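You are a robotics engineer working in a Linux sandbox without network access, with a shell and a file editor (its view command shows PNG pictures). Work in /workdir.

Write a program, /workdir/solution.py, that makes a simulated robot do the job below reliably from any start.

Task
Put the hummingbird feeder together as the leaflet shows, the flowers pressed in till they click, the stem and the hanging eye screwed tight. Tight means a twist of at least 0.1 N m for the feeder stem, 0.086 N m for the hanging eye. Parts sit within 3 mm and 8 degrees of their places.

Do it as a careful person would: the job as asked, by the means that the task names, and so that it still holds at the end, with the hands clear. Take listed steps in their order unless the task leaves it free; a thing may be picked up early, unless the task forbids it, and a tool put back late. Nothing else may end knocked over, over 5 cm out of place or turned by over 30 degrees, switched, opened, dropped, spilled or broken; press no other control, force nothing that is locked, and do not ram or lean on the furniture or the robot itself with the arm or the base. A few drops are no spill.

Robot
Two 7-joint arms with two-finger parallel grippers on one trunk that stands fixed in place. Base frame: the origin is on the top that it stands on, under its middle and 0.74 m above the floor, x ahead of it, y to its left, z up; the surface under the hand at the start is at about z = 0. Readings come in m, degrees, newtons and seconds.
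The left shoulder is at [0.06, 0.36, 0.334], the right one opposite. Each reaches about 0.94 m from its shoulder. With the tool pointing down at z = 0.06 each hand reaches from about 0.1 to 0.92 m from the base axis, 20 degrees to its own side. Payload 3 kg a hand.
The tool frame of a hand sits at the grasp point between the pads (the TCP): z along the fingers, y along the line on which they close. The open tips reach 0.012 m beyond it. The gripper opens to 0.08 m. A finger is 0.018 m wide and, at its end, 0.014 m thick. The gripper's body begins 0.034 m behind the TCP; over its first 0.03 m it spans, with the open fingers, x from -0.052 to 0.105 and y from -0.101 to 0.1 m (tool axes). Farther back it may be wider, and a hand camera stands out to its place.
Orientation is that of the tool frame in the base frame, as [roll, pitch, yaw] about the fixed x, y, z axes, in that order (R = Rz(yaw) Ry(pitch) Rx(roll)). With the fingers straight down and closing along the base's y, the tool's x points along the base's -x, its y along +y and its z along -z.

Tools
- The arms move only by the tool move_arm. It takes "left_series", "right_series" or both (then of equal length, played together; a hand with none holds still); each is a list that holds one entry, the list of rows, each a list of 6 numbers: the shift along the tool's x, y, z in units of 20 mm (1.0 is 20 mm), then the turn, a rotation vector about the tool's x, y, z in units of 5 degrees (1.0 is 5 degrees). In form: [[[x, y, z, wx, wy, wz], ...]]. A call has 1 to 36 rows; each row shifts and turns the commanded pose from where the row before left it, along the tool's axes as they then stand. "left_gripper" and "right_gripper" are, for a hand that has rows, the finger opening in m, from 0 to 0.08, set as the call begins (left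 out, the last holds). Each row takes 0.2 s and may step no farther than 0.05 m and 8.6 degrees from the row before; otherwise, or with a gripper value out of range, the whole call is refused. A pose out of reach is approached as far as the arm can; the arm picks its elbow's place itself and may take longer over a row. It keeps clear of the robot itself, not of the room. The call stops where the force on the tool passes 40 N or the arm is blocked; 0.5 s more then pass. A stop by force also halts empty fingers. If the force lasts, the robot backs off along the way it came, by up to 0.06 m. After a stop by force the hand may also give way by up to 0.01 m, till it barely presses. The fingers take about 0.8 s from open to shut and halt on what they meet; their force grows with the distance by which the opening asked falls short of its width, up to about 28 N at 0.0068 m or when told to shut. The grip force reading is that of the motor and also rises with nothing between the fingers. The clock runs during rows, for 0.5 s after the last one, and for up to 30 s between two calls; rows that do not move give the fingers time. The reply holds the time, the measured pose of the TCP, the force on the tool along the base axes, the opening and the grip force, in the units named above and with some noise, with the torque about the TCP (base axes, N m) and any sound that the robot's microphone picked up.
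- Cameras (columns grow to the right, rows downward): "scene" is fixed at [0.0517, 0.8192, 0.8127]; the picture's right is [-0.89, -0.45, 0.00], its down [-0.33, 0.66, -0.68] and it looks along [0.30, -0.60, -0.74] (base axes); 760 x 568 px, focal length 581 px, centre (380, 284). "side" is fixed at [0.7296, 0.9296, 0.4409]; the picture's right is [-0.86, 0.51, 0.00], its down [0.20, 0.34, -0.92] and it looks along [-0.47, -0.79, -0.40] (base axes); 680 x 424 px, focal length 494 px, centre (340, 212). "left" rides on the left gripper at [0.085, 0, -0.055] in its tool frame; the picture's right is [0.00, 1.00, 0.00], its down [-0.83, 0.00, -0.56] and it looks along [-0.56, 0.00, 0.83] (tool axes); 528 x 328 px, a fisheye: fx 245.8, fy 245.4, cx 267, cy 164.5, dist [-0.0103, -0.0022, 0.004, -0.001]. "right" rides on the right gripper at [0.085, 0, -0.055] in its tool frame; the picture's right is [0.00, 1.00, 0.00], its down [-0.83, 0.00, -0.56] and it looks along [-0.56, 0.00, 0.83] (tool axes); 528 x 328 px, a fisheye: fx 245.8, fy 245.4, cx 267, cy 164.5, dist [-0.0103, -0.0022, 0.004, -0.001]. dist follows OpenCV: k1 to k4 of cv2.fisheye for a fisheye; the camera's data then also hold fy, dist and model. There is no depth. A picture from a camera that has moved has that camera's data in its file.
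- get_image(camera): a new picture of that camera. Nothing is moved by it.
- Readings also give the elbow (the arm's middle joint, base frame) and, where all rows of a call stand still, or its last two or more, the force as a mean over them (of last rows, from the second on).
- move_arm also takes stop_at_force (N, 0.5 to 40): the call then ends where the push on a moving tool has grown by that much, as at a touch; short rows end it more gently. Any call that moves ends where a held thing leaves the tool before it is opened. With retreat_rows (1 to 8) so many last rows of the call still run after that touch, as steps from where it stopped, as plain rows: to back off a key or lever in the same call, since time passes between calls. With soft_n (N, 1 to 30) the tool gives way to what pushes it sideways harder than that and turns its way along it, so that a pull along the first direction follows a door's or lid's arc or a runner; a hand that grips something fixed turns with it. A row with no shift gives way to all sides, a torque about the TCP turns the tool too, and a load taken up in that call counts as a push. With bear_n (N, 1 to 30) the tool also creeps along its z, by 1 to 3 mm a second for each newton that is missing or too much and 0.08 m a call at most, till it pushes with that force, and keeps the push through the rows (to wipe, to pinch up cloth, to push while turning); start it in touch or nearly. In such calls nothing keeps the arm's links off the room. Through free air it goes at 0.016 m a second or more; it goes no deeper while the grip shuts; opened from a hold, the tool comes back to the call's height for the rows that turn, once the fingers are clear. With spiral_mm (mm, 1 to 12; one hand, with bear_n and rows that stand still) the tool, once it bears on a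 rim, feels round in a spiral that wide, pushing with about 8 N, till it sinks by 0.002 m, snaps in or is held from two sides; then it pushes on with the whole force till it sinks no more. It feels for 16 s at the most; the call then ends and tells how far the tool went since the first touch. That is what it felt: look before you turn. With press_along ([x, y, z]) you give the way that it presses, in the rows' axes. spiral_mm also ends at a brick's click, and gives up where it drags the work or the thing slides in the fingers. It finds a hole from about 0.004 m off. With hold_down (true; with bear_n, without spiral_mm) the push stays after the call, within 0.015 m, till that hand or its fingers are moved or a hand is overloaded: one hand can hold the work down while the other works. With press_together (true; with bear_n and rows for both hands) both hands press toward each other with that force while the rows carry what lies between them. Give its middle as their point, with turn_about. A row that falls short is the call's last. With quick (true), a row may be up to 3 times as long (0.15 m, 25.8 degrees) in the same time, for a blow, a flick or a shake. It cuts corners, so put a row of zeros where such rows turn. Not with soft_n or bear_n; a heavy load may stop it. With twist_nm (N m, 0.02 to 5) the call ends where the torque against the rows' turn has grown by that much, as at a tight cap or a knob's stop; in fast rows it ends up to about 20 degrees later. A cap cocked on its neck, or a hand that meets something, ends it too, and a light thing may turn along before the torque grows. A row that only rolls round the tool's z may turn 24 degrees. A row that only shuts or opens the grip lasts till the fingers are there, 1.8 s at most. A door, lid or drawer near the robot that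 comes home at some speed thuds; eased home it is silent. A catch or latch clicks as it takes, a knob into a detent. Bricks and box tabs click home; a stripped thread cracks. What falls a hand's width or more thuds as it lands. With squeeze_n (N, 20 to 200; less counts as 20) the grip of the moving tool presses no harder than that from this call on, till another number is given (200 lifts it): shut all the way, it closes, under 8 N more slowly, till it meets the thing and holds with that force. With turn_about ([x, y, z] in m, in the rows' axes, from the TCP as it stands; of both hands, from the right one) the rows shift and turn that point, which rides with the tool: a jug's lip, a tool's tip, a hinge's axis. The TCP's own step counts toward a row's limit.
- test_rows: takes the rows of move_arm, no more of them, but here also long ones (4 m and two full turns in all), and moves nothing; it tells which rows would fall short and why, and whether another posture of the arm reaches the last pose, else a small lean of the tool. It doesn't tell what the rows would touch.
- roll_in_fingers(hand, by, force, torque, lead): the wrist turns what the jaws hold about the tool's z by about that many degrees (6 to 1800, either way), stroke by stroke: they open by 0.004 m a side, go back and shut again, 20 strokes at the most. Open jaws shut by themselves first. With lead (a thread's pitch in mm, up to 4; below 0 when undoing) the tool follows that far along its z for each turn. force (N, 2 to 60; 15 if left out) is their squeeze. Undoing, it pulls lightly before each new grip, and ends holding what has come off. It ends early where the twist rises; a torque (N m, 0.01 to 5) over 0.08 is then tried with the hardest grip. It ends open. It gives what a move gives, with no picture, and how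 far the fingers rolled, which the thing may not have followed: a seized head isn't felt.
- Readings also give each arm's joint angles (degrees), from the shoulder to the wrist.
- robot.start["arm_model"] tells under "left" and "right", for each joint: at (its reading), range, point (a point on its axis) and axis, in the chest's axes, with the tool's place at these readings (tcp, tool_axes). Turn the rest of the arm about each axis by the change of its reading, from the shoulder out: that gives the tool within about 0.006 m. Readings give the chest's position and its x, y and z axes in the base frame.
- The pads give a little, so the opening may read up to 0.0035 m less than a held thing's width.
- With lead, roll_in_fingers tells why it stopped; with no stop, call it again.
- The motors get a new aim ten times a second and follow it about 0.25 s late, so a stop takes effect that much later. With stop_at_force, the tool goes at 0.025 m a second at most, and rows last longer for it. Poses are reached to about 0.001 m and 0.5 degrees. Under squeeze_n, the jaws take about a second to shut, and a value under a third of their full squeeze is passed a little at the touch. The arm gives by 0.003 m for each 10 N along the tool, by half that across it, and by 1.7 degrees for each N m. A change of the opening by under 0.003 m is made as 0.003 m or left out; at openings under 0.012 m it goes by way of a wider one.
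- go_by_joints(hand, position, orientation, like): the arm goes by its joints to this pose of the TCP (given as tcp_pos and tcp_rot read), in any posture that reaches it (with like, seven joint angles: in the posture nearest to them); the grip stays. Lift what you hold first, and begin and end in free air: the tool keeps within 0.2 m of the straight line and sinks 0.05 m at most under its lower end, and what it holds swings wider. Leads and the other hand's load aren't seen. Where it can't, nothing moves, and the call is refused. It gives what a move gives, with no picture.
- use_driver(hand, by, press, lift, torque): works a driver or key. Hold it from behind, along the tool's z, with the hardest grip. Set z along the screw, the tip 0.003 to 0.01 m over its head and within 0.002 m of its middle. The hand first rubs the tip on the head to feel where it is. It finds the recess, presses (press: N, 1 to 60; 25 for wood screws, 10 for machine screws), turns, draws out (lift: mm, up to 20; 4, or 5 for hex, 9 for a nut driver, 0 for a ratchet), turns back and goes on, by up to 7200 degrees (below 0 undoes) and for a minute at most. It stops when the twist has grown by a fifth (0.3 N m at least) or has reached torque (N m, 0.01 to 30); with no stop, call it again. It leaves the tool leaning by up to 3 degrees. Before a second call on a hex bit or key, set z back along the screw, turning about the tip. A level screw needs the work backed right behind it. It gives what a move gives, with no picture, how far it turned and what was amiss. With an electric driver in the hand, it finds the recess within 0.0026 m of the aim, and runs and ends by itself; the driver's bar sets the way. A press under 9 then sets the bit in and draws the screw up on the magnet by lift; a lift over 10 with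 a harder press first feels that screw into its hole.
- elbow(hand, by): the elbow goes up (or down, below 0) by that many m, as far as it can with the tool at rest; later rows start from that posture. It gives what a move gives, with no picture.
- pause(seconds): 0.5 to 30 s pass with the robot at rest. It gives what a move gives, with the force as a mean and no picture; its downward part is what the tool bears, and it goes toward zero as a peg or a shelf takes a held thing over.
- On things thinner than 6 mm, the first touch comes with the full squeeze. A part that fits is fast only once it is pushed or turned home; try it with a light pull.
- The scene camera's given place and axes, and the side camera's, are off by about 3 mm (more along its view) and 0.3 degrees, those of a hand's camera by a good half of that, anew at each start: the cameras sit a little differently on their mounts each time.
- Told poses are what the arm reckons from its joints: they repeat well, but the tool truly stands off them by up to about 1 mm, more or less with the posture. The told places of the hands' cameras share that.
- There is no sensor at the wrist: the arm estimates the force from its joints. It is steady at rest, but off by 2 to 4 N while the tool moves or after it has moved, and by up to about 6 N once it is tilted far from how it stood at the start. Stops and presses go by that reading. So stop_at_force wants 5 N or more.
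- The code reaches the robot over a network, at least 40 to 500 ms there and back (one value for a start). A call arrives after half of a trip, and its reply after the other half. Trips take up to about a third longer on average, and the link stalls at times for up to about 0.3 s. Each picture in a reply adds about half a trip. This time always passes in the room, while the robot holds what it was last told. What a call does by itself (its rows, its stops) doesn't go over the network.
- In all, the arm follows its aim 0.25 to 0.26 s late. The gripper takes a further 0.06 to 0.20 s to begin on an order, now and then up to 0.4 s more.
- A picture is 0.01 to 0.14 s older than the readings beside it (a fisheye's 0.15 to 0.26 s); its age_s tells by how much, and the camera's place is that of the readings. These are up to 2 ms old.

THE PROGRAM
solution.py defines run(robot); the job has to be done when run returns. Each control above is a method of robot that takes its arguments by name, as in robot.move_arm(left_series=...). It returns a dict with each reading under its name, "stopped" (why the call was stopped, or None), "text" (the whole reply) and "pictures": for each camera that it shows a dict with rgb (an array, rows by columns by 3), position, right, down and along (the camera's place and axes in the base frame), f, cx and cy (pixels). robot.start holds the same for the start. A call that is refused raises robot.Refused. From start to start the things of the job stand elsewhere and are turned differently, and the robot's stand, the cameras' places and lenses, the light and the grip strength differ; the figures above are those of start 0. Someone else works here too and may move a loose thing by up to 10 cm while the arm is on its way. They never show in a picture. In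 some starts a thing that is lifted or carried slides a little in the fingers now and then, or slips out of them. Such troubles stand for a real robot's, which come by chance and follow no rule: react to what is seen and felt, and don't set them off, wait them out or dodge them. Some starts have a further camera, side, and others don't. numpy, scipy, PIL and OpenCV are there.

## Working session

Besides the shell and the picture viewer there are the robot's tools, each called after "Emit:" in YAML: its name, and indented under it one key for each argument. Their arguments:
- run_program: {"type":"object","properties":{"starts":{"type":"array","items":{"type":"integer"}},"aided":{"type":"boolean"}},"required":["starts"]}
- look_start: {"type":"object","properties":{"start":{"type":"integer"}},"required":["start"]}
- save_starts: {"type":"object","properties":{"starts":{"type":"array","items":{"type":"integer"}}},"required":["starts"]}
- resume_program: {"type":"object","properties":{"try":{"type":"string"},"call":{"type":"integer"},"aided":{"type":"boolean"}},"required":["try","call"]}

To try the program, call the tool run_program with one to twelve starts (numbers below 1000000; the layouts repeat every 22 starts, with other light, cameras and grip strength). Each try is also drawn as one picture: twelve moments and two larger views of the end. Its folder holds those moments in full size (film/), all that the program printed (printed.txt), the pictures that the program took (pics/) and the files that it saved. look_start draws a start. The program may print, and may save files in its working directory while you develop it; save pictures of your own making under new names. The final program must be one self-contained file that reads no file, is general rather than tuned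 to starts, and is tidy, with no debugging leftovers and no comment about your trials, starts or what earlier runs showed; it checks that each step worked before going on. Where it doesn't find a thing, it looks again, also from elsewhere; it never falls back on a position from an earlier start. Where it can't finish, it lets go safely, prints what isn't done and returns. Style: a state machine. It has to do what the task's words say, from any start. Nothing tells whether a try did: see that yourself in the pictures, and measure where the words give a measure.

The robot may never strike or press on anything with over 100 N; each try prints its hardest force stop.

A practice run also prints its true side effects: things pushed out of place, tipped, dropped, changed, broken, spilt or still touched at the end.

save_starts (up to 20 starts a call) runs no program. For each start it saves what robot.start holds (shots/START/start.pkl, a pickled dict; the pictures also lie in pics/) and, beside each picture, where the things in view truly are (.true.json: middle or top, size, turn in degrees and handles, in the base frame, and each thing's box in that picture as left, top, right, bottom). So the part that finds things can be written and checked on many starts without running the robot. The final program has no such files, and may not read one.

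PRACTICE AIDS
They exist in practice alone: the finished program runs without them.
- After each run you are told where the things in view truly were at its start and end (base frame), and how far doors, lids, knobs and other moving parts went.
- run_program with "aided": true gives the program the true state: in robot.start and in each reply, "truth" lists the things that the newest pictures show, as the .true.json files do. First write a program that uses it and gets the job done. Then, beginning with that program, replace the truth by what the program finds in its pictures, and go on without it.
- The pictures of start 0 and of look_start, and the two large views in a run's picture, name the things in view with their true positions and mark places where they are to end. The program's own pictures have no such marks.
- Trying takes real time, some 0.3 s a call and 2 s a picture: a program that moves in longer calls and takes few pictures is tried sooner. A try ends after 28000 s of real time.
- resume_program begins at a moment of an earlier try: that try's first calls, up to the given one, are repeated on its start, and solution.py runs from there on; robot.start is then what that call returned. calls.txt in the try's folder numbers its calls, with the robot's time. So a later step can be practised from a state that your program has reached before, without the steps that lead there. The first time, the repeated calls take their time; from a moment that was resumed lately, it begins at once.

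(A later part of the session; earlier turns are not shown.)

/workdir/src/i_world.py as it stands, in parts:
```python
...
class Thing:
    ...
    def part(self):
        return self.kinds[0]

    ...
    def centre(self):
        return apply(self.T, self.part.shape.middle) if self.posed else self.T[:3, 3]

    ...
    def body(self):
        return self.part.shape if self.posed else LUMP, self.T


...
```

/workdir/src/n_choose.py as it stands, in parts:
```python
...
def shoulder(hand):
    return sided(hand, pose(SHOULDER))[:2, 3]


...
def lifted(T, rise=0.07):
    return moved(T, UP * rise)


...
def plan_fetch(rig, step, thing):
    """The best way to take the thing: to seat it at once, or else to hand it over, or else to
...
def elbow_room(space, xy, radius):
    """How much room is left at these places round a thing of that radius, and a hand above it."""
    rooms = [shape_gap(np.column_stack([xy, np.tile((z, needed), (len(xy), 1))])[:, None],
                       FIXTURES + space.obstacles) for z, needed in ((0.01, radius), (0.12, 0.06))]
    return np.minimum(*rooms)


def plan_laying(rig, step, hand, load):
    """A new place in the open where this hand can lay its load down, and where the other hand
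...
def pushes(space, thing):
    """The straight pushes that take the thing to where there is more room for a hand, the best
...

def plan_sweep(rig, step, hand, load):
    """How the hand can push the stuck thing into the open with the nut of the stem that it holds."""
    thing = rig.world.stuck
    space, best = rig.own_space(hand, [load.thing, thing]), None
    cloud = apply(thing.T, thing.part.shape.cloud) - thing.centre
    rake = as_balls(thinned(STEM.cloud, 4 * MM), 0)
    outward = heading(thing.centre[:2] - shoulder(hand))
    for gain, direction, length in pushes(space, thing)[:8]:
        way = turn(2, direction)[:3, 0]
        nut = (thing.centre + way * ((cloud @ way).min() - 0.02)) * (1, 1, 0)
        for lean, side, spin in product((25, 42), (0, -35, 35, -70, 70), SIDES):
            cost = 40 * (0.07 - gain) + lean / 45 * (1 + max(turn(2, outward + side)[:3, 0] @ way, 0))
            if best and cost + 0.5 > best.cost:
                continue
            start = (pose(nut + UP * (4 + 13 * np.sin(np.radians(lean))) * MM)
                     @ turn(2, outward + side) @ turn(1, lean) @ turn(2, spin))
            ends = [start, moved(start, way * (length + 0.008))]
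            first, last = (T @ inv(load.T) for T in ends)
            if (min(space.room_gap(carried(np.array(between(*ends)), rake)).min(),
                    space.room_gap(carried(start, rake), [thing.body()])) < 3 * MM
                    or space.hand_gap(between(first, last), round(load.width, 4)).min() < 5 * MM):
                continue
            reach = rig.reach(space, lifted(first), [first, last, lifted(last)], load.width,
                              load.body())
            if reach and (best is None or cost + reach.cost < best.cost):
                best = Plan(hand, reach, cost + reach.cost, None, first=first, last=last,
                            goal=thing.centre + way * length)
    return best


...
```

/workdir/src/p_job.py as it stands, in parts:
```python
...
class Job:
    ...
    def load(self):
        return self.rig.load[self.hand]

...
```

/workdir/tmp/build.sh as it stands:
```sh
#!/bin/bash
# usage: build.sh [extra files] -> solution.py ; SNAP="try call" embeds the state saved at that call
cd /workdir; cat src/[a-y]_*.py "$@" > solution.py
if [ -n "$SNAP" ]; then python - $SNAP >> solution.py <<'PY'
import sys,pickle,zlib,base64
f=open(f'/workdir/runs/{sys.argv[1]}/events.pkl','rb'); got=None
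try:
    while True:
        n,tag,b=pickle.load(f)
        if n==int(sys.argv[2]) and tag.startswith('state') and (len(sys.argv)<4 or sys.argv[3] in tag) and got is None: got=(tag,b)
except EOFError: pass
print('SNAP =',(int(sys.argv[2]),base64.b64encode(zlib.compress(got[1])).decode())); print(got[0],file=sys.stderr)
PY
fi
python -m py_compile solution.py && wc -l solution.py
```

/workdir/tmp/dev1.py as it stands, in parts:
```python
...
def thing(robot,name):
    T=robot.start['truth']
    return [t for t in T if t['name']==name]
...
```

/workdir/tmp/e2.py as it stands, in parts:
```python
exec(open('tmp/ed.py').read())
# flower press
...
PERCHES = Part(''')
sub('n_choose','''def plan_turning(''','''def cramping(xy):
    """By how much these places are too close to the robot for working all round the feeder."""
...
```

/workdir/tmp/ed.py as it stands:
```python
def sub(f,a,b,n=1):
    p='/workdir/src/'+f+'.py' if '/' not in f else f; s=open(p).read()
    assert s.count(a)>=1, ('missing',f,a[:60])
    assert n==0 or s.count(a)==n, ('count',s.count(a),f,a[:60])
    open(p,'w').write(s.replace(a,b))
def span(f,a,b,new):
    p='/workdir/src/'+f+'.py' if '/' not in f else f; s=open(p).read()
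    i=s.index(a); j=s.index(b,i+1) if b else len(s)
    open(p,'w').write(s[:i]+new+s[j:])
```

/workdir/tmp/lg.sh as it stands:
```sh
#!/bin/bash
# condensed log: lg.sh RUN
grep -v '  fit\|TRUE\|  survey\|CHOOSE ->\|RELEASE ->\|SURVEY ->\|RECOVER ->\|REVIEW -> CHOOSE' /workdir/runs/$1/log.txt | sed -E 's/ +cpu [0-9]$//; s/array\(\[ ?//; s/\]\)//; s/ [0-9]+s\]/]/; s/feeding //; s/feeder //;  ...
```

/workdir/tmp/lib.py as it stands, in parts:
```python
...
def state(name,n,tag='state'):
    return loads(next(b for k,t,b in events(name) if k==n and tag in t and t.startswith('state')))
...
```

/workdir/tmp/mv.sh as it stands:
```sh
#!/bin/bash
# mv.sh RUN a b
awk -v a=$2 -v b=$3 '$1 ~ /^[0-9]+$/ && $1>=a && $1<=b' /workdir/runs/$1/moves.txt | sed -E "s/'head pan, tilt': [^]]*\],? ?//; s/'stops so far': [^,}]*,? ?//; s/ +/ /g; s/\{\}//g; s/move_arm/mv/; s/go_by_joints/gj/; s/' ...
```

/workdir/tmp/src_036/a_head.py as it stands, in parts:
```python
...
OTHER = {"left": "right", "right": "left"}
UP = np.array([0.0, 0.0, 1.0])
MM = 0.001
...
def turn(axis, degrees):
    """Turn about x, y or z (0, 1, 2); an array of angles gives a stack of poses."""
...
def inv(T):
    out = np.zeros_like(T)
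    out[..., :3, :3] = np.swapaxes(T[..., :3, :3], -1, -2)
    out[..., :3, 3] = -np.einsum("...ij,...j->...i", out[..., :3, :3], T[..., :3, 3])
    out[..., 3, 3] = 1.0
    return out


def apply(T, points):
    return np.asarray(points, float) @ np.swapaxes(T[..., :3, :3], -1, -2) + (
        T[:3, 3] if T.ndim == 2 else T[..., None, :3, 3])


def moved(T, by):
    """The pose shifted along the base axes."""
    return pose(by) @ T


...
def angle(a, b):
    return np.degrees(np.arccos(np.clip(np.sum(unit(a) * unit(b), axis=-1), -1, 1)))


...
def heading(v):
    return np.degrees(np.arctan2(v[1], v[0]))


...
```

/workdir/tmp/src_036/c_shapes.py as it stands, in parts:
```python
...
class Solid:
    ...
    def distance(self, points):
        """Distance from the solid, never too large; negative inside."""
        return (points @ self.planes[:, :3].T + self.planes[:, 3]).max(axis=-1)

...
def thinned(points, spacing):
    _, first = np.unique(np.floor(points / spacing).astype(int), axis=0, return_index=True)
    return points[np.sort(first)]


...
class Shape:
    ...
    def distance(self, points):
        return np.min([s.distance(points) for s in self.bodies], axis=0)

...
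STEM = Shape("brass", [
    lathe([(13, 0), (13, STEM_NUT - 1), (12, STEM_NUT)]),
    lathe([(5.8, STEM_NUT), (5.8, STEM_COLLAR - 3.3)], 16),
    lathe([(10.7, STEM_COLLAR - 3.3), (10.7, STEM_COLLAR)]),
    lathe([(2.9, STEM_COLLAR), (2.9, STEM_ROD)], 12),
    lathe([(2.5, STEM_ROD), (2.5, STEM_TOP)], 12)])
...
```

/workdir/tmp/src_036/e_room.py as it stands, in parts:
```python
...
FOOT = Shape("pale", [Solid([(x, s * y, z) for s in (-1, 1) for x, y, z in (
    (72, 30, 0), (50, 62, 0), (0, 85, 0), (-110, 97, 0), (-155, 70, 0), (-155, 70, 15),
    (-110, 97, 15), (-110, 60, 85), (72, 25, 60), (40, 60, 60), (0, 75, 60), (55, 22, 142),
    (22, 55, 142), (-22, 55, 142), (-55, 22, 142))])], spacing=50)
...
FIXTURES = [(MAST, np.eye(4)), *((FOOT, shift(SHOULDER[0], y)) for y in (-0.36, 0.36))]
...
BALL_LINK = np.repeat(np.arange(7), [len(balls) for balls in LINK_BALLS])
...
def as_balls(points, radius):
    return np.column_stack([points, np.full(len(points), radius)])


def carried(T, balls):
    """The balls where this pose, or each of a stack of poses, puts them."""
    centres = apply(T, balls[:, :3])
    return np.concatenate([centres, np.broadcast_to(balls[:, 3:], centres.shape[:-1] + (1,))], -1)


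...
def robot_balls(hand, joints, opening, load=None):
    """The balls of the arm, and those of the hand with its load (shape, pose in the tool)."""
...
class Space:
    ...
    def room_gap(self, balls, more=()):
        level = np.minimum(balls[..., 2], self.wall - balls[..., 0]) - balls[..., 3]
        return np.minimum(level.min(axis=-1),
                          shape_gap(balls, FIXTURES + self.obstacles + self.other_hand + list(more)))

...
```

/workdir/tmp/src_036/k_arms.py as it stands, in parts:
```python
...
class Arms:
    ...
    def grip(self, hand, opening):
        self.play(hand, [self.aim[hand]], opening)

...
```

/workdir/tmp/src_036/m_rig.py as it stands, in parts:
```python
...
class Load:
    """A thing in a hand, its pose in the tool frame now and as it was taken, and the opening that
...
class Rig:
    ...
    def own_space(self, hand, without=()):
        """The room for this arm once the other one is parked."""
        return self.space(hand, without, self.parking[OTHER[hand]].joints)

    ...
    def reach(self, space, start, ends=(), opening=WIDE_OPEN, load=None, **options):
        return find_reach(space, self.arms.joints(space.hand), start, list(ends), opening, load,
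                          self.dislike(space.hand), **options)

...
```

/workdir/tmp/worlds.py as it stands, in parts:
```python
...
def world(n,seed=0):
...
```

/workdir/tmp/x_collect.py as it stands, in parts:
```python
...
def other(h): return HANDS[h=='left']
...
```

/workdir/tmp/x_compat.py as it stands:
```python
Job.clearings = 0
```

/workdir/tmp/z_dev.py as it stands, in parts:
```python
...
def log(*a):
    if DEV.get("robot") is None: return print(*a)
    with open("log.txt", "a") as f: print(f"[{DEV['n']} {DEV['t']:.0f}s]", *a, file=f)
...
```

```bash
cd /workdir; export OMP_NUM_THREADS=1 OPENBLAS_NUM_THREADS=1; tmp/lg.sh 037_start318 120 | cut -c1-1500; cat src/e_room.py | sed -n 1,110p
```

```text
[278] I(perch, 0.17, -0.39, 0.01, tilt 36) [278] FETCH -> MAKE_ROOM right [278] MAKE_ROOM -> INSPECT [284] I(flower, 0.2 , -0.37, 0.01, tilt 0) [284] FETCH -> MAKE_ROOM right [284] MAKE_ROOM SETBACK there is no room to take the flower  [321] I(perch, 0.17, -0.39, 0.01, tilt 36) [321] FETCH -> MAKE_ROOM right [321] MAKE_ROOM -> INSPECT [331] I(stem, 0.45, -0.37, 0.05, tilt 0) [341] FETCH -> PUT_DOWN right [347] PUT_DOWN -> INSPECT [354] INSPECT -> CHOOSE (stem, 0.56, -0.63, 0.04, tilt 0) [362] I(perch, 0.17, -0.39, 0.01, tilt 36) [362] FETCH -> MAKE_ROOM right [362] MAKE_ROOM -> INSPECT [370] I(flower, 0.19, -0.37, 0.01, tilt 0) [370] FETCH -> MAKE_ROOM right [370] MAKE_ROOM SETBACK there is no room to take the flower  [406] I(perch, 0.17, -0.39, 0.01, tilt 36) [406] FETCH -> MAKE_ROOM right [406] MAKE_ROOM -> INSPECT [415] I(stem, 0.56, -0.63, 0.04, tilt 1) [415] FETCH -> MAKE_ROOM right [415] MAKE_ROOM SETBACK there is no room to take the stem  [451] I(perch, 0.17, -0.39, 0.01, tilt 36) [451] FETCH -> MAKE_ROOM right [451] MAKE_ROOM -> INSPECT [458] I(flower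, 0.19, -0.37, 0.01, tilt 0) [458] FETCH -> MAKE_ROOM right [458] MAKE_ROOM SETBACK there is no room to take the flower  [494] I(perch, 0.17, -0.39, 0.01, tilt 35) [494] FETCH -> MAKE_ROOM right [494] MAKE_ROOM -> INSPECT [503] I(stem, 0.56, -0.63, 0.04, tilt 0) [503] FETCH -> MAKE_ROOM right [503] MAKE_ROOM SETBACK there is no room to take the stem  [540] I(perch, 0.17, -0.39, 0.01, tilt 36) [540] FETCH -> MAKE_ROOM righ


# --------------------------------------------------------------------------------------------
# The room: what stands where, and how much space the robot has
# --------------------------------------------------------------------------------------------

WIDE_OPEN = 0.08
HORIZON = 0.05

FOOT = Shape("pale", [Solid([(x, s * y, z) for s in (-1, 1) for x, y, z in (
    (72, 30, 0), (50, 62, 0), (0, 85, 0), (-110, 97, 0), (-155, 70, 0), (-155, 70, 15),
    (-110, 97, 15), (-110, 60, 85), (72, 25, 60), (40, 60, 60), (0, 75, 60), (55, 22, 142),
    (22, 55, 142), (-22, 55, 142), (-55, 22, 142))])], spacing=50)
MAST = Shape("dark", [lathe([(52, 0), (52, 48)], 12), box((-90, 55), (-35, 35), (48, 105)),
                      Solid(np.concatenate([circle(20, 100, 8), circle(20, 900, 8, (-148, 0))]))],
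             spacing=50)
FIXTURES = [(MAST, np.eye(4)), *((FOOT, shift(SHOULDER[0], y)) for y in (-0.36, 0.36))]

# Balls (x, y, z, radius in mm) that cover each link of the right arm, in the link's frame.
LINK_BALLS = [
    [(0, 0, -170, 60), (0, 0, -120, 62), (0, -30, -55, 62), (0, -70, 0, 62), (0, -20, 0, 62)],
    [(0, 0, 30, 62), (0, 0, 70, 62), (0, -60, 30, 60), (0, -120, 0, 62), (0, -170, 0, 62)],
    [(0, 0, -100, 62), (20, 10, -50, 58), (82, 60, 0, 56), (82, 20, 0, 56)],
    [(0, 0, 20, 56), (0, 0, 60, 56), (-45, 30, 30, 56), (-82, 60, 0, 58), (-82, 100, 0, 60)],
    [(0, 0, -220, 60), (0, 50, -180, 50), (0, 80, -140, 36), (0, 85, -105, 36), (0, 88, -65, 38),
     (0, 72, 0, 58), (0, 45, 0, 58)],
    [(0, 0, 0, 52), (45, 0, 0, 50), (88, 30, 0, 52), (88, -10, 0, 50)],
    [(0, 0, 70, 50), (0, 58, 82, 32), (0, -58, 82, 32)]]
BALL_LINK = np.repeat(np.arange(7), [len(balls) for balls in LINK_BALLS])
ARM_BALLS = {"right": np.concatenate(LINK_BALLS) * MM}
ARM_BALLS["left"] = ARM_BALLS["right"] @ MIRROR

PALM_BODY = Shape("pale", [Solid([(s * x, t * y, z) for s in (-1, 1) for t in (-1, 1) for x, y, z in
                                  ((20, 98, -34), (23, 102, -40), (31, 102, -100))])], spacing=50)
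PALM = Shape("pale", [
    *PALM_BODY.solids, box((-54, -25), (-17, 17), (-82, -44)), box((75, 112), (-17, 17), (-85, -47)),
    Solid([(x, y, z) for y in (-8, 8) for x, z in ((28, -98), (28, -80), (80, -78), (80, -60))]),
    lathe([(45, -150), (45, -100)], 12)], spacing=9)
PALM_BALLS = np.array([*((0, y, -54, 28) for y in range(-80, 81, 20)),
                       *((0, y, -78, 36) for y in range(-72, 73, 24)),
                       (-38, 0, -63, 28), (93, 0, -66, 30), (52, 0, -80, 17)]) * MM
FINGER = Shape("dark", [
    box((-9, 9), (0, 14), (-7, 12)),
    Solid([(x, y, z) for x in (-10, 10) for y, z in ((3, -7), (16, -7), (3, -34), (27, -34))])],
    spacing=3.5)
FINGER_SHADOW = Shape("dark", [Solid([(x, y, z) for x in (-11, 12) for y, z in (
    (-0.3, -36), (-0.3, 12.5), (15, 12.5), (29, -36))])], spacing=50)
FINGER_BALLS = np.array([(0, 7, 2, 14), (0, 13, -20, 18)]) * MM

# The robot itself keeps these balls of a hand this far from the axes of its shoulders.
GUARDED_BALLS = np.array([(0, -74, -52, 34), (0, 74, -52, 34), (86, 0, -71, 29), (0, 0, -64, 58),
                          (0, -24, -2, 22), (0, 24, -2, 22)]) * MM
SHOULDER_BERTH = 0.102


def finger_poses(opening):
    return [turn(2, a) @ shift(y=opening / 2) for a in (0, 180)]


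def hand_shapes(T, opening):
    return [(PALM, T), *((FINGER, T @ F) for F in finger_poses(opening))]


def as_balls(points, radius):
    return np.column_stack([points, np.full(len(points), radius)])


def carried(T, balls):
    """The balls where this pose, or each of a stack of poses, puts them."""
    centres = apply(T, balls[:, :3])
    return np.concatenate([centres, np.broadcast_to(balls[:, 3:], centres.shape[:-1] + (1,))], -1)


@lru_cache
def hand_skin(opening):
    """Points all over the hand; those of the palm carry a margin."""
    return np.concatenate([as_balls(PALM.cloud, 3 * MM),
                           *(as_balls(apply(F, FINGER.cloud), 0) for F in finger_poses(opening))])


def robot_balls(hand, joints, opening, load=None):
    """The balls of the arm, and those of the hand with its load (shape, pose in the tool)."""
    frames = link_frames(hand, joints)
    arm = [carried(frames[..., link, :, :], ARM_BALLS[hand][BALL_LINK == link])
           for link in range(7)]
    balls = [PALM_BALLS, *(carried(F, FINGER_BALLS) for F in finger_poses(opening))]
    if load:
        balls.append(as_balls(apply(load[1], thinned(load[0].cloud, 0.02)), 8 * MM))
    return np.concatenate(arm, axis=-2), carried(frames[..., 7, :, :], np.concatenate(balls))


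def ball_gap(a, b):
    """The least gap between two sets of balls."""
    square_sum = (np.sum(a[..., :3] ** 2, axis=-1)[..., :, None]
                  + np.sum(b[..., :3] ** 2, axis=-1)[..., None, :])
    apart = np.sqrt(np.maximum(square_sum - 2 * a[..., :3] @ np.swapaxes(b[..., :3], -1, -2), 0))
    return (apart - a[..., :, None, 3] - b[..., None, :, 3]).min(axis=(-1, -2))


def shape_gap(balls, obstacles):
    """The least gap between the balls and any of the (shape, pose) pairs, up to the horizon."""
    centres, radii = balls[..., :3].reshape(-1, 3), balls[..., 3].reshape(-1)
    gap = np.full(len(radii), HORIZON)
    low, high = centres.min(axis=0), centres.max(axis=0)
    reach = HORIZON + radii.max()
    for shape, T in obstacles:
        corners = apply(T, shape.corners)
        start, end = corners.min(axis=0) - reach, corners.max(axis=0) + reach
        if (start < high).all() and (end > low).all():
            near = np.flatnonzero(((centres > start) & (centres < end)).all(axis=1))
```

View /workdir/runs/037_start318/film.png

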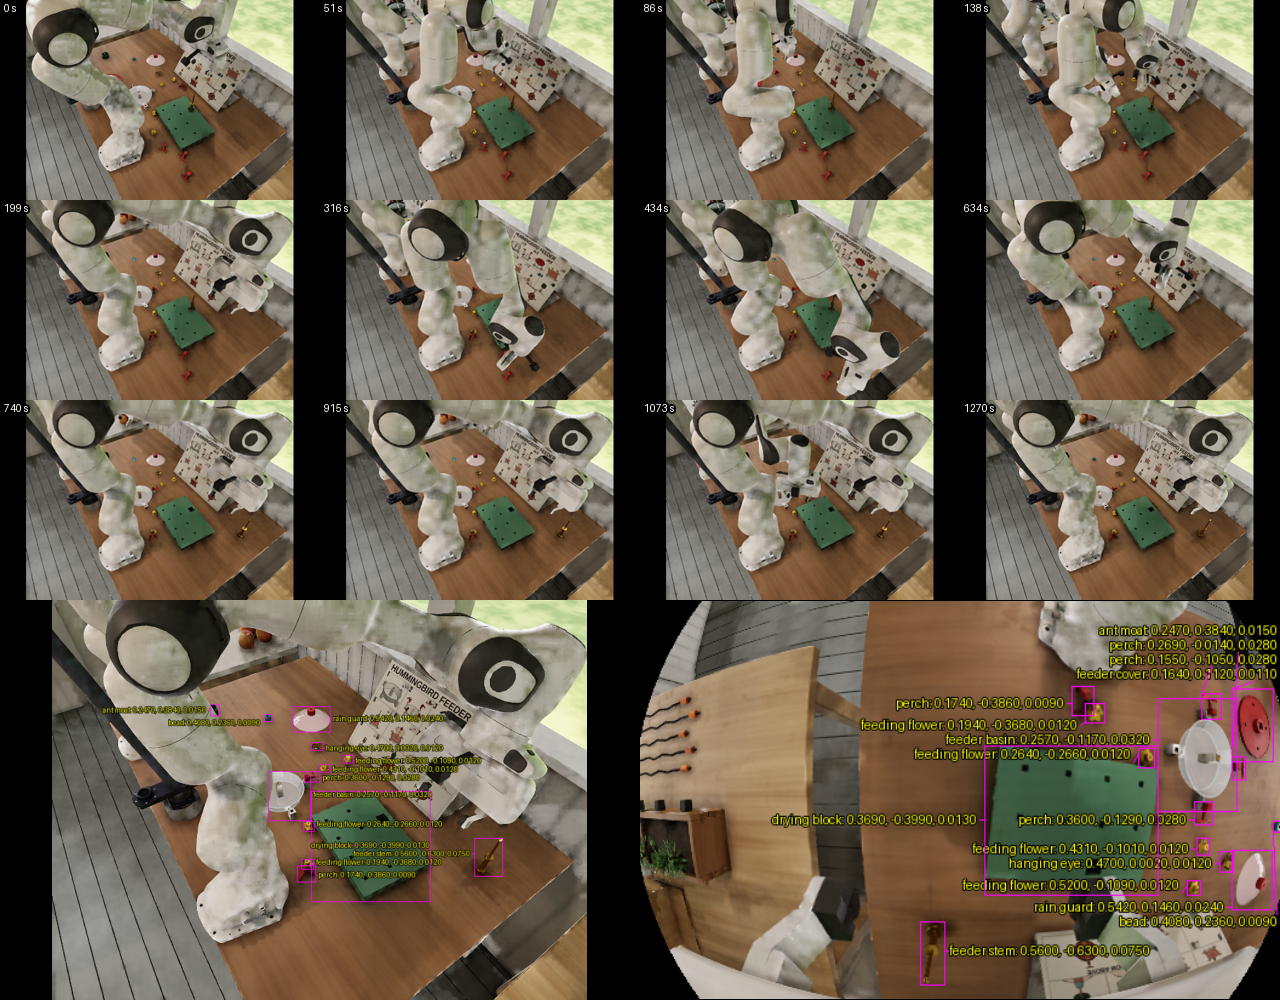

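```bash
cd /workdir; export OMP_NUM_THREADS=1 OPENBLAS_NUM_THREADS=1; cat > tmp/t65.py <<'E'
exec(open('tmp/lib.py').read())
job=state('037_start318',331,'fetch'); rig=job.rig; w=job.world; th=w.stuck
print(th.centre,job.thing.part.name)
for excl in ([th],[th]+[o for o in w.loose if o.small and o is not th and np.linalg.norm(o.centre-th.centre)<0.05]):
    sp=rig.own_space('right',[job.thing]+excl)
    print(len(excl),[(round(g,3),d,round(l,2)) for g,d,l in pushes(sp,th)[:10]])
E
python tmp/t65.py; sed -n '/^class Space/,$p' src/e_room.py; grep -n "def topview" -A25 tmp/worlds.py | cut -c1-200
```

```text
[ 0.17 -0.39  0.01] feeder stem
1 [(np.float64(0.073), 285, np.float64(0.12)), (np.float64(0.071), 270, np.float64(0.13)), (np.float64(0.065), 300, np.float64(0.09)), (np.float64(0.06), 315, np.float64(0.07)), (np.float64(0.055), 330, np.float64(0.06)), (np.float64(0.05), 255, np.float64(0.13))]
2 [(np.float64(0.073), 285, np.float64(0.12)), (np.float64(0.071), 270, np.float64(0.13)), (np.float64(0.065), 300, np.float64(0.09)), (np.float64(0.06), 315, np.float64(0.07)), (np.float64(0.057), 345, np.float64(0.06)), (np.float64(0.056), 0, np.float64(0.06)), (np.float64(0.055), 330, np.float64(0.06)), (np.float64(0.055), 45, np.float64(0.09)), (np.float64(0.054), 30, np.float64(0.07)), (np.float64(0.053), 15, np.float64(0.07))]
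class Space:
    """The obstacles that one arm has to keep clear of."""

    def __init__(self, hand, obstacles, wall, other_arm, other_hand):
        self.hand, self.obstacles, self.wall = hand, list(obstacles), wall
        self.other_arm, self.other_hand = other_arm, list(other_hand)

    def room_gap(self, balls, more=()):
        level = np.minimum(balls[..., 2], self.wall - balls[..., 0]) - balls[..., 3]
        return np.minimum(level.min(axis=-1),
                          shape_gap(balls, FIXTURES + self.obstacles + self.other_hand + list(more)))

    def hand_gap(self, poses, opening, more=()):
        """The space round the hand itself, to about a millimetre."""
        return self.room_gap(carried(np.asarray(poses), hand_skin(opening)), more)

    def arm_gap(self, joints, opening, load=None, whole=True):
        """The space round the arm, roughly; unless whole, the hand may come close to things."""
        arm, hand = robot_balls(self.hand, joints, opening, load)
        moving, forearm = arm[..., BALL_LINK >= 2, :], arm[..., BALL_LINK >= 4, :]
        both = np.concatenate([moving, hand], axis=-2)
        return np.min([self.room_gap(both) if whole else self.room_gap(moving) - 0.01,
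                       ball_gap(both, self.other_arm) - 0.01,
                       ball_gap(hand, arm[..., BALL_LINK <= 4, :]),
                       ball_gap(forearm, arm[..., BALL_LINK <= 1, :]) + 0.008,
                       shoulder_gap(tool_pose(self.hand, joints)) + 0.004], axis=0)

    def crowding(self, joints):
        """A cost for postures that bring the arm near the other one."""
        arm, hand = robot_balls(self.hand, joints, WIDE_OPEN)
        return 12 * np.maximum(0.12 - ball_gap(np.concatenate([arm, hand], axis=-2),
                                               self.other_arm), 0)
37:def topview(bodies,c,half=0.16,size=300,text='',side=None):
38-    im=np.full((size,size,3),120,np.uint8)
39-    items=sorted(((apply(T,s.corners),shape.cue) for shape,T in bodies for s in shape.bodies),key=lambda p:p[0][:,2].max())
40-    for p,cue in items:
41-        uv=np.c_[-(p[:,1]-c[1]),-(p[:,0]-c[0])]*size/(2*half)+size/2
42-        h=cv2.convexHull((uv*16).astype(np.int32)); cv2.fillConvexPoly(im,h,COL[cue],cv2.LINE_AA,4); cv2.polylines(im,[h],True,(0,0,0),1,cv2.LINE_AA,4)
43-    cv2.putText(im,text,(2,12),0,0.45,(0,0,255),1); return im
```

```bash
cd /workdir; export OMP_NUM_THREADS=1 OPENBLAS_NUM_THREADS=1; cat > tmp/e.py <<'E'
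exec(open('tmp/ed.py').read())
span('n_choose','''def plan_sweep(''','''        for lean, side, spin in product((25, 42)''','''def plan_sweep(rig, step, hand, load):
    """How the hand can push the stuck thing into the open with the nut of the stem that it holds.
    A small thing that lies close behind it is pushed too."""
    thing, best = rig.world.stuck, None
    heap = [other for other in rig.world.loose
            if other.small and np.linalg.norm(other.centre - thing.centre) < 0.05] or [thing]
    space, bodies = rig.own_space(hand, [load.thing, *heap]), [other.body() for other in heap]
    cloud = np.concatenate([apply(T, shape.cloud) for shape, T in bodies]) - thing.centre
    rake = as_balls(thinned(STEM.cloud, 4 * MM), 0)
    outward = heading(thing.centre[:2] - shoulder(hand))
    for gain, direction, length in pushes(rig.own_space(hand, [load.thing, thing]), thing)[:8]:
        way, across = turn(2, direction)[:3, :2].T
        lane = cloud[np.abs(cloud @ across) < 0.018] @ way
        nut = (thing.centre + way * (lane.min() - 0.02)) * (1, 1, 0)
        run_up = max(-lane.min() - 0.8 * thing.part.shape.radius, 0) + 0.008
''')
sub('n_choose','''            ends = [start, moved(start, way * (length + 0.008))]
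''','''            ends = [start, moved(start, way * (run_up + length))]
''')
sub('n_choose','''                    space.room_gap(carried(start, rake), [thing.body()])) < 3 * MM''','''                    space.room_gap(carried(start, rake), bodies)) < 3 * MM''')
E
python tmp/e.py; cat > tmp/t65.py <<'E'
exec(open('tmp/lib.py').read())
import re
cases=[('037_start318',331)]
for name in ('035_start220','035_start232','030_start0','030_start10','030_start12'):
    try: L=open(f'runs/{name}/log.txt').read()
    except: continue
    for m in re.finditer(r'\[(\d+) \d+s\] INSPECT -> FETCH \(.feeder stem',L): cases.append((name,int(m[1])))
for name,n in cases:
    try: job=state(name,n,'fetch')
    except Exception as e: print(name,n,'load',e); continue
    rig=job.rig; w=job.world
    if not w.stuck: continue
    t=time.time(); p=plan_fetch(rig,job.step,job.thing)
    s=p and p.onward is plan_sweep and plan_sweep(rig,job.step,p.hand,Load(job.thing,inv(p.grip.T),p.grip.width))
    print(name,n,w.stuck.part.name,w.stuck.centre,p and p.onward.__name__,s and (s.goal,s.first[:3,3],s.last[:3,3]),'%.1fs'%(time.time()-t))
E
python tmp/t65.py
```

```text
037_start318 331 perch [ 0.17 -0.39  0.01] plan_sweep (array([ 0.17, -0.52,  0.01]), array([ 0.25, -0.3 ,  0.11]), array([ 0.25, -0.45,  0.11])) 5.2s
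035_start220 186 perch [ 0.48 -0.13  0.01] plan_laying False 2.4s
035_start220 608 feeding flower [ 0.17 -0.32  0.01] plan_sweep (array([ 0.17, -0.19,  0.01]), array([ 0.25, -0.37,  0.11]), array([ 0.25, -0.23,  0.11])) 7.2s
035_start220 668 feeding flower [ 0.17 -0.32  0.01] plan_sweep (array([ 0.17, -0.19,  0.01]), array([ 0.25, -0.37,  0.11]), array([ 0.25, -0.23,  0.11])) 7.3s
035_start220 755 feeding flower [ 0.17 -0.32  0.01] plan_sweep (array([ 0.17, -0.19,  0.01]), array([ 0.25, -0.37,  0.11]), array([ 0.25, -0.23,  0.11])) 6.7s
035_start232 175 perch [ 0.18 -0.38  0.01] plan_sweep (array([ 0.18, -0.49,  0.01]), array([ 0.27, -0.35,  0.11]), array([ 0.27, -0.46,  0.11])) 7.7s
035_start232 262 perch [ 0.17 -0.44  0.01] plan_sweep (array([ 0.14, -0.56,  0.01]), array([ 0.26, -0.4 ,  0.11]), array([ 0.23, -0.53,  0.11])) 2.7s
035_start232 355 perch [ 0.12 -0.46  0.01] plan_sweep (array([ 0.2 , -0.46,  0.01]), array([ 0.08, -0.55,  0.11]), array([ 0.17, -0.55,  0.11])) 4.5sTraceback (most recent call last):
  File "/workdir/tmp/t65.py", line 13, in <module>
    t=time.time(); p=plan_fetch(rig,job.step,job.thing)
                     ~~~~~~~~~~^^^^^^^^^^^^^^^^^^^^^^^^
  File "/workdir/src/n_choose.py", line 129, in plan_fetch
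    cost += 3 * number + 2 * len(rig.layings) * (onward is plan_laying)
                                 ^^^^^^^^^^^
AttributeError: 'Rig' object has no attribute 'layings'
```

```bash
cd /workdir; SNAP="036_start318 266 choose" tmp/build.sh tmp/z_dev.py tmp/x_compat.py
```

```text
3170 solution.pystate choose
```

Emit:
resume_program:
  try: "036_start318"
  call: 266

```text
start 318: the program ran to its end; ended at 1000 s after 271 calls; force stops 0; side effects: none; picture: runs/038_start318/film.png
truly, at the start (base frame, m): feeder basin middle [0.256, -0.116, 0.032], turned 174.0 degrees; feeder cover middle [0.164, 0.112, 0.011], turned 93.0 degrees; perch middle [0.251, -0.555, 0.009], turned -168.0 degrees; perch middle [0.529, -0.189, 0.009], turned -46.0 degrees; perch middle [0.204, -0.637, 0.009], turned -169.0 degrees; perch middle [0.194, -0.465, 0.009], turned -138.0 degrees; rain guard middle [0.542, 0.146, 0.024], turned 90.0 degrees; bead middle [0.408, 0.236, 0.009], turned -109.0 degrees; ant moat middle [0.247, 0.384, 0.015], turned -131.0 degrees; feeding flower middle [0.52, -0.109, 0.012], turned 62.0 degrees; feeding flower middle [0.431, -0.101, 0.012], turned 51.0 degrees; feeding flower middle [0.194, -0.368, 0.012], turned 60.0 degrees; feeding flower middle [0.264, -0.266, 0.012], turned 76.0 degrees; feeder stem middle [0.446, -0.37, 0.081], turned -96.0 degrees; hanging eye middle [0.47, 0.002, 0.012], turned -123.0 degrees; drying block middle [0.369, -0.399, 0.013], turned -96.0 degrees
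truly, at the end (base frame, m): feeder basin middle [0.257, -0.117, 0.032], turned 174.0 degrees; feeder cover middle [0.164, 0.112, 0.011], turned 93.0 degrees; perch middle [0.155, -0.105, 0.028], turned 174.0 degrees; perch middle [0.36, -0.129, 0.028], turned -6.0 degrees; perch middle [0.269, -0.014, 0.028], turned 84.0 degrees; perch middle [0.154, -0.409, 0.009], turned 11.0 degrees; rain guard middle [0.542, 0.146, 0.024], turned 90.0 degrees; bead middle [0.408, 0.236, 0.009], turned -109.0 degrees; ant moat middle [0.247, 0.384, 0.015], turned -131.0 degrees; feeding flower middle [0.52, -0.109, 0.012], turned 62.0 degrees; feeding flower middle [0.431, -0.101, 0.012], turned 51.0 degrees; feeding flower middle [0.202, -0.376, 0.012], turned 91.0 degrees; feeding flower middle [0.264, -0.266, 0.012], turned 76.0 degrees; feeder stem middle [0.399, -0.573, 0.011], turned 95.0 degrees; hanging eye middle [0.47, 0.002, 0.012], turned -123.0 degrees; drying block middle [0.369, -0.399, 0.013], turned -96.0 degrees
Not done: 1 x perch
Not done: 1 x feeder cover
Not done: 4 x feeding flower
Not done: 1 x feeder stem
Not done: 1 x rain guard
Not done: 1 x bead
Not done: 1 x ant moat
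Not done: 1 x hanging eye
The last setback: there is no room to lay the feeder stem down
seated 3 t 999 cpu 42 ['284 make_room: there is no room to take the feeding flower', '401 put_down: there is no room to lay the feeder stem down', '402 put_down: there is no room to lay the feeder stem down', '414 put_down: there is no room to lay the feeder stem down', '419 put_down: there is no room to lay the feeder stem down'] 17
```

```bash
cd /workdir; export OMP_NUM_THREADS=1 OPENBLAS_NUM_THREADS=1; tmp/lg.sh 038_start318 120 | cut -c1-1700;  tmp/mv.sh 038_start318 335 352 150; tmp/mv.sh 038_start318 382 402 150
```

```text
[278] I(perch, 0.17, -0.39, 0.01, tilt 36) [278] FETCH -> MAKE_ROOM right [278] MAKE_ROOM -> INSPECT [284] I(flower, 0.19, -0.37, 0.01, tilt 0) [284] FETCH -> MAKE_ROOM right [284] MAKE_ROOM SETBACK there is no room to take the flower  [321] I(perch, 0.17, -0.39, 0.01, tilt 36) [321] FETCH -> MAKE_ROOM right [321] MAKE_ROOM -> INSPECT [331] I(stem, 0.45, -0.37, 0.05, tilt 0) [340] FETCH -> RAKE right [349] RAKE -> PUT_DOWN [355] PUT_DOWN -> INSPECT [362] INSPECT -> CHOOSE (stem, 0.56, -0.63, 0.04, tilt 0) [366] INSPECT -> CHOOSE (perch, 0.17, -0.52, 0.01, tilt 0) [375] I(perch, 0.15, -0.41, 0.01, tilt 36) [375] FETCH -> MAKE_ROOM right [375] MAKE_ROOM -> INSPECT [384] I(stem, 0.56, -0.63, 0.04, tilt 0) [394] FETCH -> RAKE right [401] RAKE -> PUT_DOWN [401] PUT_DOWN SETBACK there is no room to lay the stem down  [402] PUT_DOWN SETBACK there is no room to lay the stem down  [414] PUT_DOWN SETBACK there is no room to lay the stem down  [419] PUT_DOWN SETBACK there is no room to lay the stem down  [433] PUT_DOWN SETBACK there is no room to lay the stem down  [438] PUT_DOWN SETBACK there is no room to lay the stem down  [452] PUT_DOWN SETBACK there is no room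 to lay the stem down  [457] PUT_DOWN SETBACK there is no room to lay the stem down  [468] PUT_DOWN SETBACK there is no room to lay the stem down  [473] PUT_DOWN SETBACK there is no room to lay the stem down  [487] PUT_DOWN SETBACK there is no room to lay the stem down  [492] PUT_DOWN SETBACK there is no room to lay the stem down  [506] PUT_DOWN SETBACK there is no room to lay the stem down  [511] PUT_DOWN SETBACK there is no room to lay the stem down  [525] PUT_DOWN SETBACK there is no room to lay the stem down  [530] PUT
335 mv right {right_gripper: 0.0218} [ 446. -371.4 162.7] F [0.2 0.6 0.1] M [0.06 0.08 0.22] gap 21.5 0.0 
336 mv right {stop_at_force: 10} [ 445.9 -371.4 132.9] F [0.2 1.6 0.8] M [-0.29 0.17 0.41] gap 21.5 0.0 
337 mv right {squeeze_n: 200, right_gripper: 0.0} [ 446.6 -370.6 132.6] F [-0.2 1.2 0.7] M [-0.32 0.09 0.41] gap 5.8 27.8 
338 mv right  [ 445.4 -370.6 202.7] F [ 0.8 2. -1.3] M [-0.07 0.32 -0.05] gap 5.8 28.3 
339 pause {seconds: 0.5} 
341 gj right  [ 250.8 -304.2 267.1] F [-0.7 1.3 -0.5] M [ 0.11 0.01 -0.02] gap 5.8 28.0 
342 gj right  [ 250.4 -304.2 176.5] F [-0.9 1.4 0.1] M [-0.04 0.13 0.25] gap 5.8 27.7 
343 pause {seconds: 0.5} 
345 mv right {stop_at_force: 10} [ 250.4 -303.9 107. ] F [-0.8 1.7 -1.3] M [-0.1 0.1 0.4] gap 5.8 28.1 
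346 mv right {stop_at_force: 12} [ 250.4 -447.1 106.8] F [-0.2 1.9 -0.7] M [-0.04 0.25 0.22] gap 5.8 28.1 
347 mv right  [ 249.4 -446.7 177.3] F [-0.1 1.9 -0.1] M [-0.15 0.04 0.16] gap 5.8 28.3 
348 pause {seconds: 0.5} 
350 gj right  [ 559.6 -629.2 197.8] F [-0.1 1.5 -0.7] M [-0.21 0.29 0.01] gap 5.8 28.0 
351 mv right  [ 560. -629.4 143.3] F [1.1 0.6 0.1] M [-0.17 0.36 0.22] gap 5.8 28.0 
352 mv right {stop_at_force: 8} [ 559.8 -629.5 127.4] F [0.4 1.3 0.3] M [-0.23 0.31 0.19] gap 5.8 28.0 
382 gj right  [ 566. -598.5 163.9] F [1. 1.3 0.9] M [-0.11 0.26 0.38] gap 80.0 0.1 
383 pause {seconds: 0.5} 
385 gj right  [ 560.8 -629.9 286.6] F [-0.5 1.7 0.4] M [-0.3 0.2 0.1] gap 80.0 0.0 
386 gj right  [ 560.5 -629.3 196.4] F [-0.1 1.3 1.8] M [-0.2 0.18 0.29] gap 80.0 0.1 
387 pause {seconds: 0.5} 
389 mv right {right_gripper: 0.0218} [ 560.6 -628.9 156.3] F [0.3 1.1 0.7] M [-0.18 0.32 0.24] gap 21.6 0.1 
390 mv right {stop_at_force: 10} [ 560.8 -628.9 126.3] F [-0.4 2. 0.7] M [-0.15 0.26 0.3 ] gap 21.6 0.0 
391 mv right {squeeze_n: 200, right_gripper: 0.0} [ 560.7 -628.8 125.9] F [-0.5 2. 0.7] M [-0.12 0.27 0.3 ] gap 5.8 27.8 
392 mv right  [ 560.7 -629.3 196. ] F [-0.2 2.3 -1.1] M [-0.25 0.29 0.12] gap 5.8 28.0 
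393 pause {seconds: 0.5} 
395 gj right  [ 240.6 -351. 179. ] F [13.3 0.9 6.5] M [ 0. -0.26 0.22] gap 6.6 28.1 
396 pause {seconds: 0.5} 
398 mv right {stop_at_force: 10} [ 243.1 -350.7 176.3] F [5.4 0.8 0.3] M [-0.16 -0.07 0.12] gap 5.8 28.0 stopped in row 1 (right hand): the force on t
399 mv right  [ 241.5 -351.2 246.3] F [ 1.1 2.4 -1.2] M [-0.11 0.34 0.23] gap 5.8 28.0 
400 pause {seconds: 0.5} 
402 mv right  [ 241.1 -352.2 276. ] F [-0.3 1.7 -1.5] M [-0.22 0.12 -0.01] gap 5.8 27.9 
```

```bash
cd /workdir; export OMP_NUM_THREADS=1 OPENBLAS_NUM_THREADS=1; cat > tmp/t66.py <<'E'
exec(open('tmp/lib.py').read())
for name,n,tag in (('038_start318',401,'put_down'),('035_start220',304,'put_down')):
    job=state(name,n,tag); rig=job.rig; world=job.world; hand=job.hand; load=job.load
    space,shape=rig.own_space(hand,[load.thing]),load.thing.part.shape
    xy = np.mgrid[0.2:0.56:0.03, world.ends[0] + 0.12:world.ends[1] - 0.12:0.03].reshape(2, -1).T
    room = elbow_room(space, xy, shape.radius)
    own, other = (np.linalg.norm(xy - shoulder(h), axis=1) for h in (hand, OTHER[hand]))
    costs = (-30 * room + 4 * np.abs(own - 0.45) + np.linalg.norm(xy - load.thing.centre[:2], axis=1)
             + 8 * np.maximum(other - 0.66, 0) * (not world.stuck)
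             + sum(np.linalg.norm(xy - place, axis=1) < 0.05 for place in rig.layings))
    i=np.argsort(costs)[:8]
    print(name,shape.radius,world.ends,np.c_[xy[i],room[i]*1000,costs[i]].round(2).tolist(),(room>0.005).sum(), angle((inv(load.T))[:3,2],-UP), (load.thing.T@inv(load.T))[2,2])
    print(plan_laying(rig,job.step,hand,load))
job=state('038_start318',394,'rake'); rig=job.rig
p=plan_sweep(rig,job.step,job.hand,job.load); T=lifted(p.first)@job.load.T
pts=apply(T,STEM.cloud); g=FOOT.distance(apply(inv(FIXTURES[1][1]),pts)); print(T[:3,3],T[:3,2],g.min(),pts[g.argmin()])
b=robot_balls('right',p.reach.joints,0.006,job.load.body()); arm=b[0]
d=np.linalg.norm(pts[:,None]-arm[None,:,:3],axis=2)-arm[:,3]; print(d.min(),BALL_LINK[d.min(axis=0).argmin()],pts[d.min(axis=1).argmin()], p.reach.joints)
d=np.linalg.norm(b[1][:,None,:3]-arm[None,:,:3],axis=2)-arm[:,3]-b[1][:,3:]; print([(l,round(d[:,BALL_LINK==l].min(),3)) for l in range(5)])
print(lifted(p.first))
E
python tmp/t66.py; grep -A3 "^395 " runs/038_start318/texts.txt | cut -c1-600
```

```text
038_start318 0.10519250902690065 (np.float64(-0.7499999999999998), np.float64(0.5500000000000003)) [[0.56, -0.57, 3.17, 0.33], [0.41, -0.63, -19.34, 0.76], [0.38, -0.63, -16.26, 0.79], [0.35, -0.63, -13.19, 0.82], [0.32, -0.63, -10.11, 0.84], [0.44, -0.63, -22.41, 0.86], [0.29, -0.63, -7.04, 0.86], [0.26, -0.63, -3.97, 0.88]] 14 8.90566280086702 -0.9878041191570632
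None
035_start220 0.0765289904881462 (np.float64(-0.5499999999999996), np.float64(0.7500000000000004)) [[0.32, 0.02, -11.78, 0.76], [0.35, 0.05, -16.31, 1.04], [0.23, 0.32, -0.52, 1.07], [0.32, -0.01, -21.4, 1.09], [0.32, 0.05, -21.46, 1.12], [0.41, 0.17, -3.66, 1.13], [0.44, 0.17, -2.08, 1.17], [0.23, 0.35, -1.72, 1.2]] 17 60.62025411299481 -0.4905957480315931
None
[ 0.15 -0.36  0.08] [0.66 0.08 0.74] 0.016193146042091794 [ 0.14 -0.36  0.09]
0.04971354391440791 0 [ 0.14 -0.36  0.09] [  2.38 -20.63   2.59 166.38  -1.25  76.56 -61.  ]
[(0, np.float64(0.042)), (1, np.float64(0.084)), (2, np.float64(0.27)), (3, np.float64(0.264)), (4, np.float64(0.038))]
[[-0.27 -0.69 -0.67  0.24]
 [-0.9   0.43 -0.09 -0.35]
 [ 0.35  0.58 -0.74  0.18]
 [ 0.    0.    0.    1.  ]]
395 t: 768.8
left_tcp_pos: [0.3483, 0.5806, 0.3701]
left_tcp_rot: [179.7, -29.3, -179.9]
left_ft_force: [2.1, 0.3, 1.5]
```

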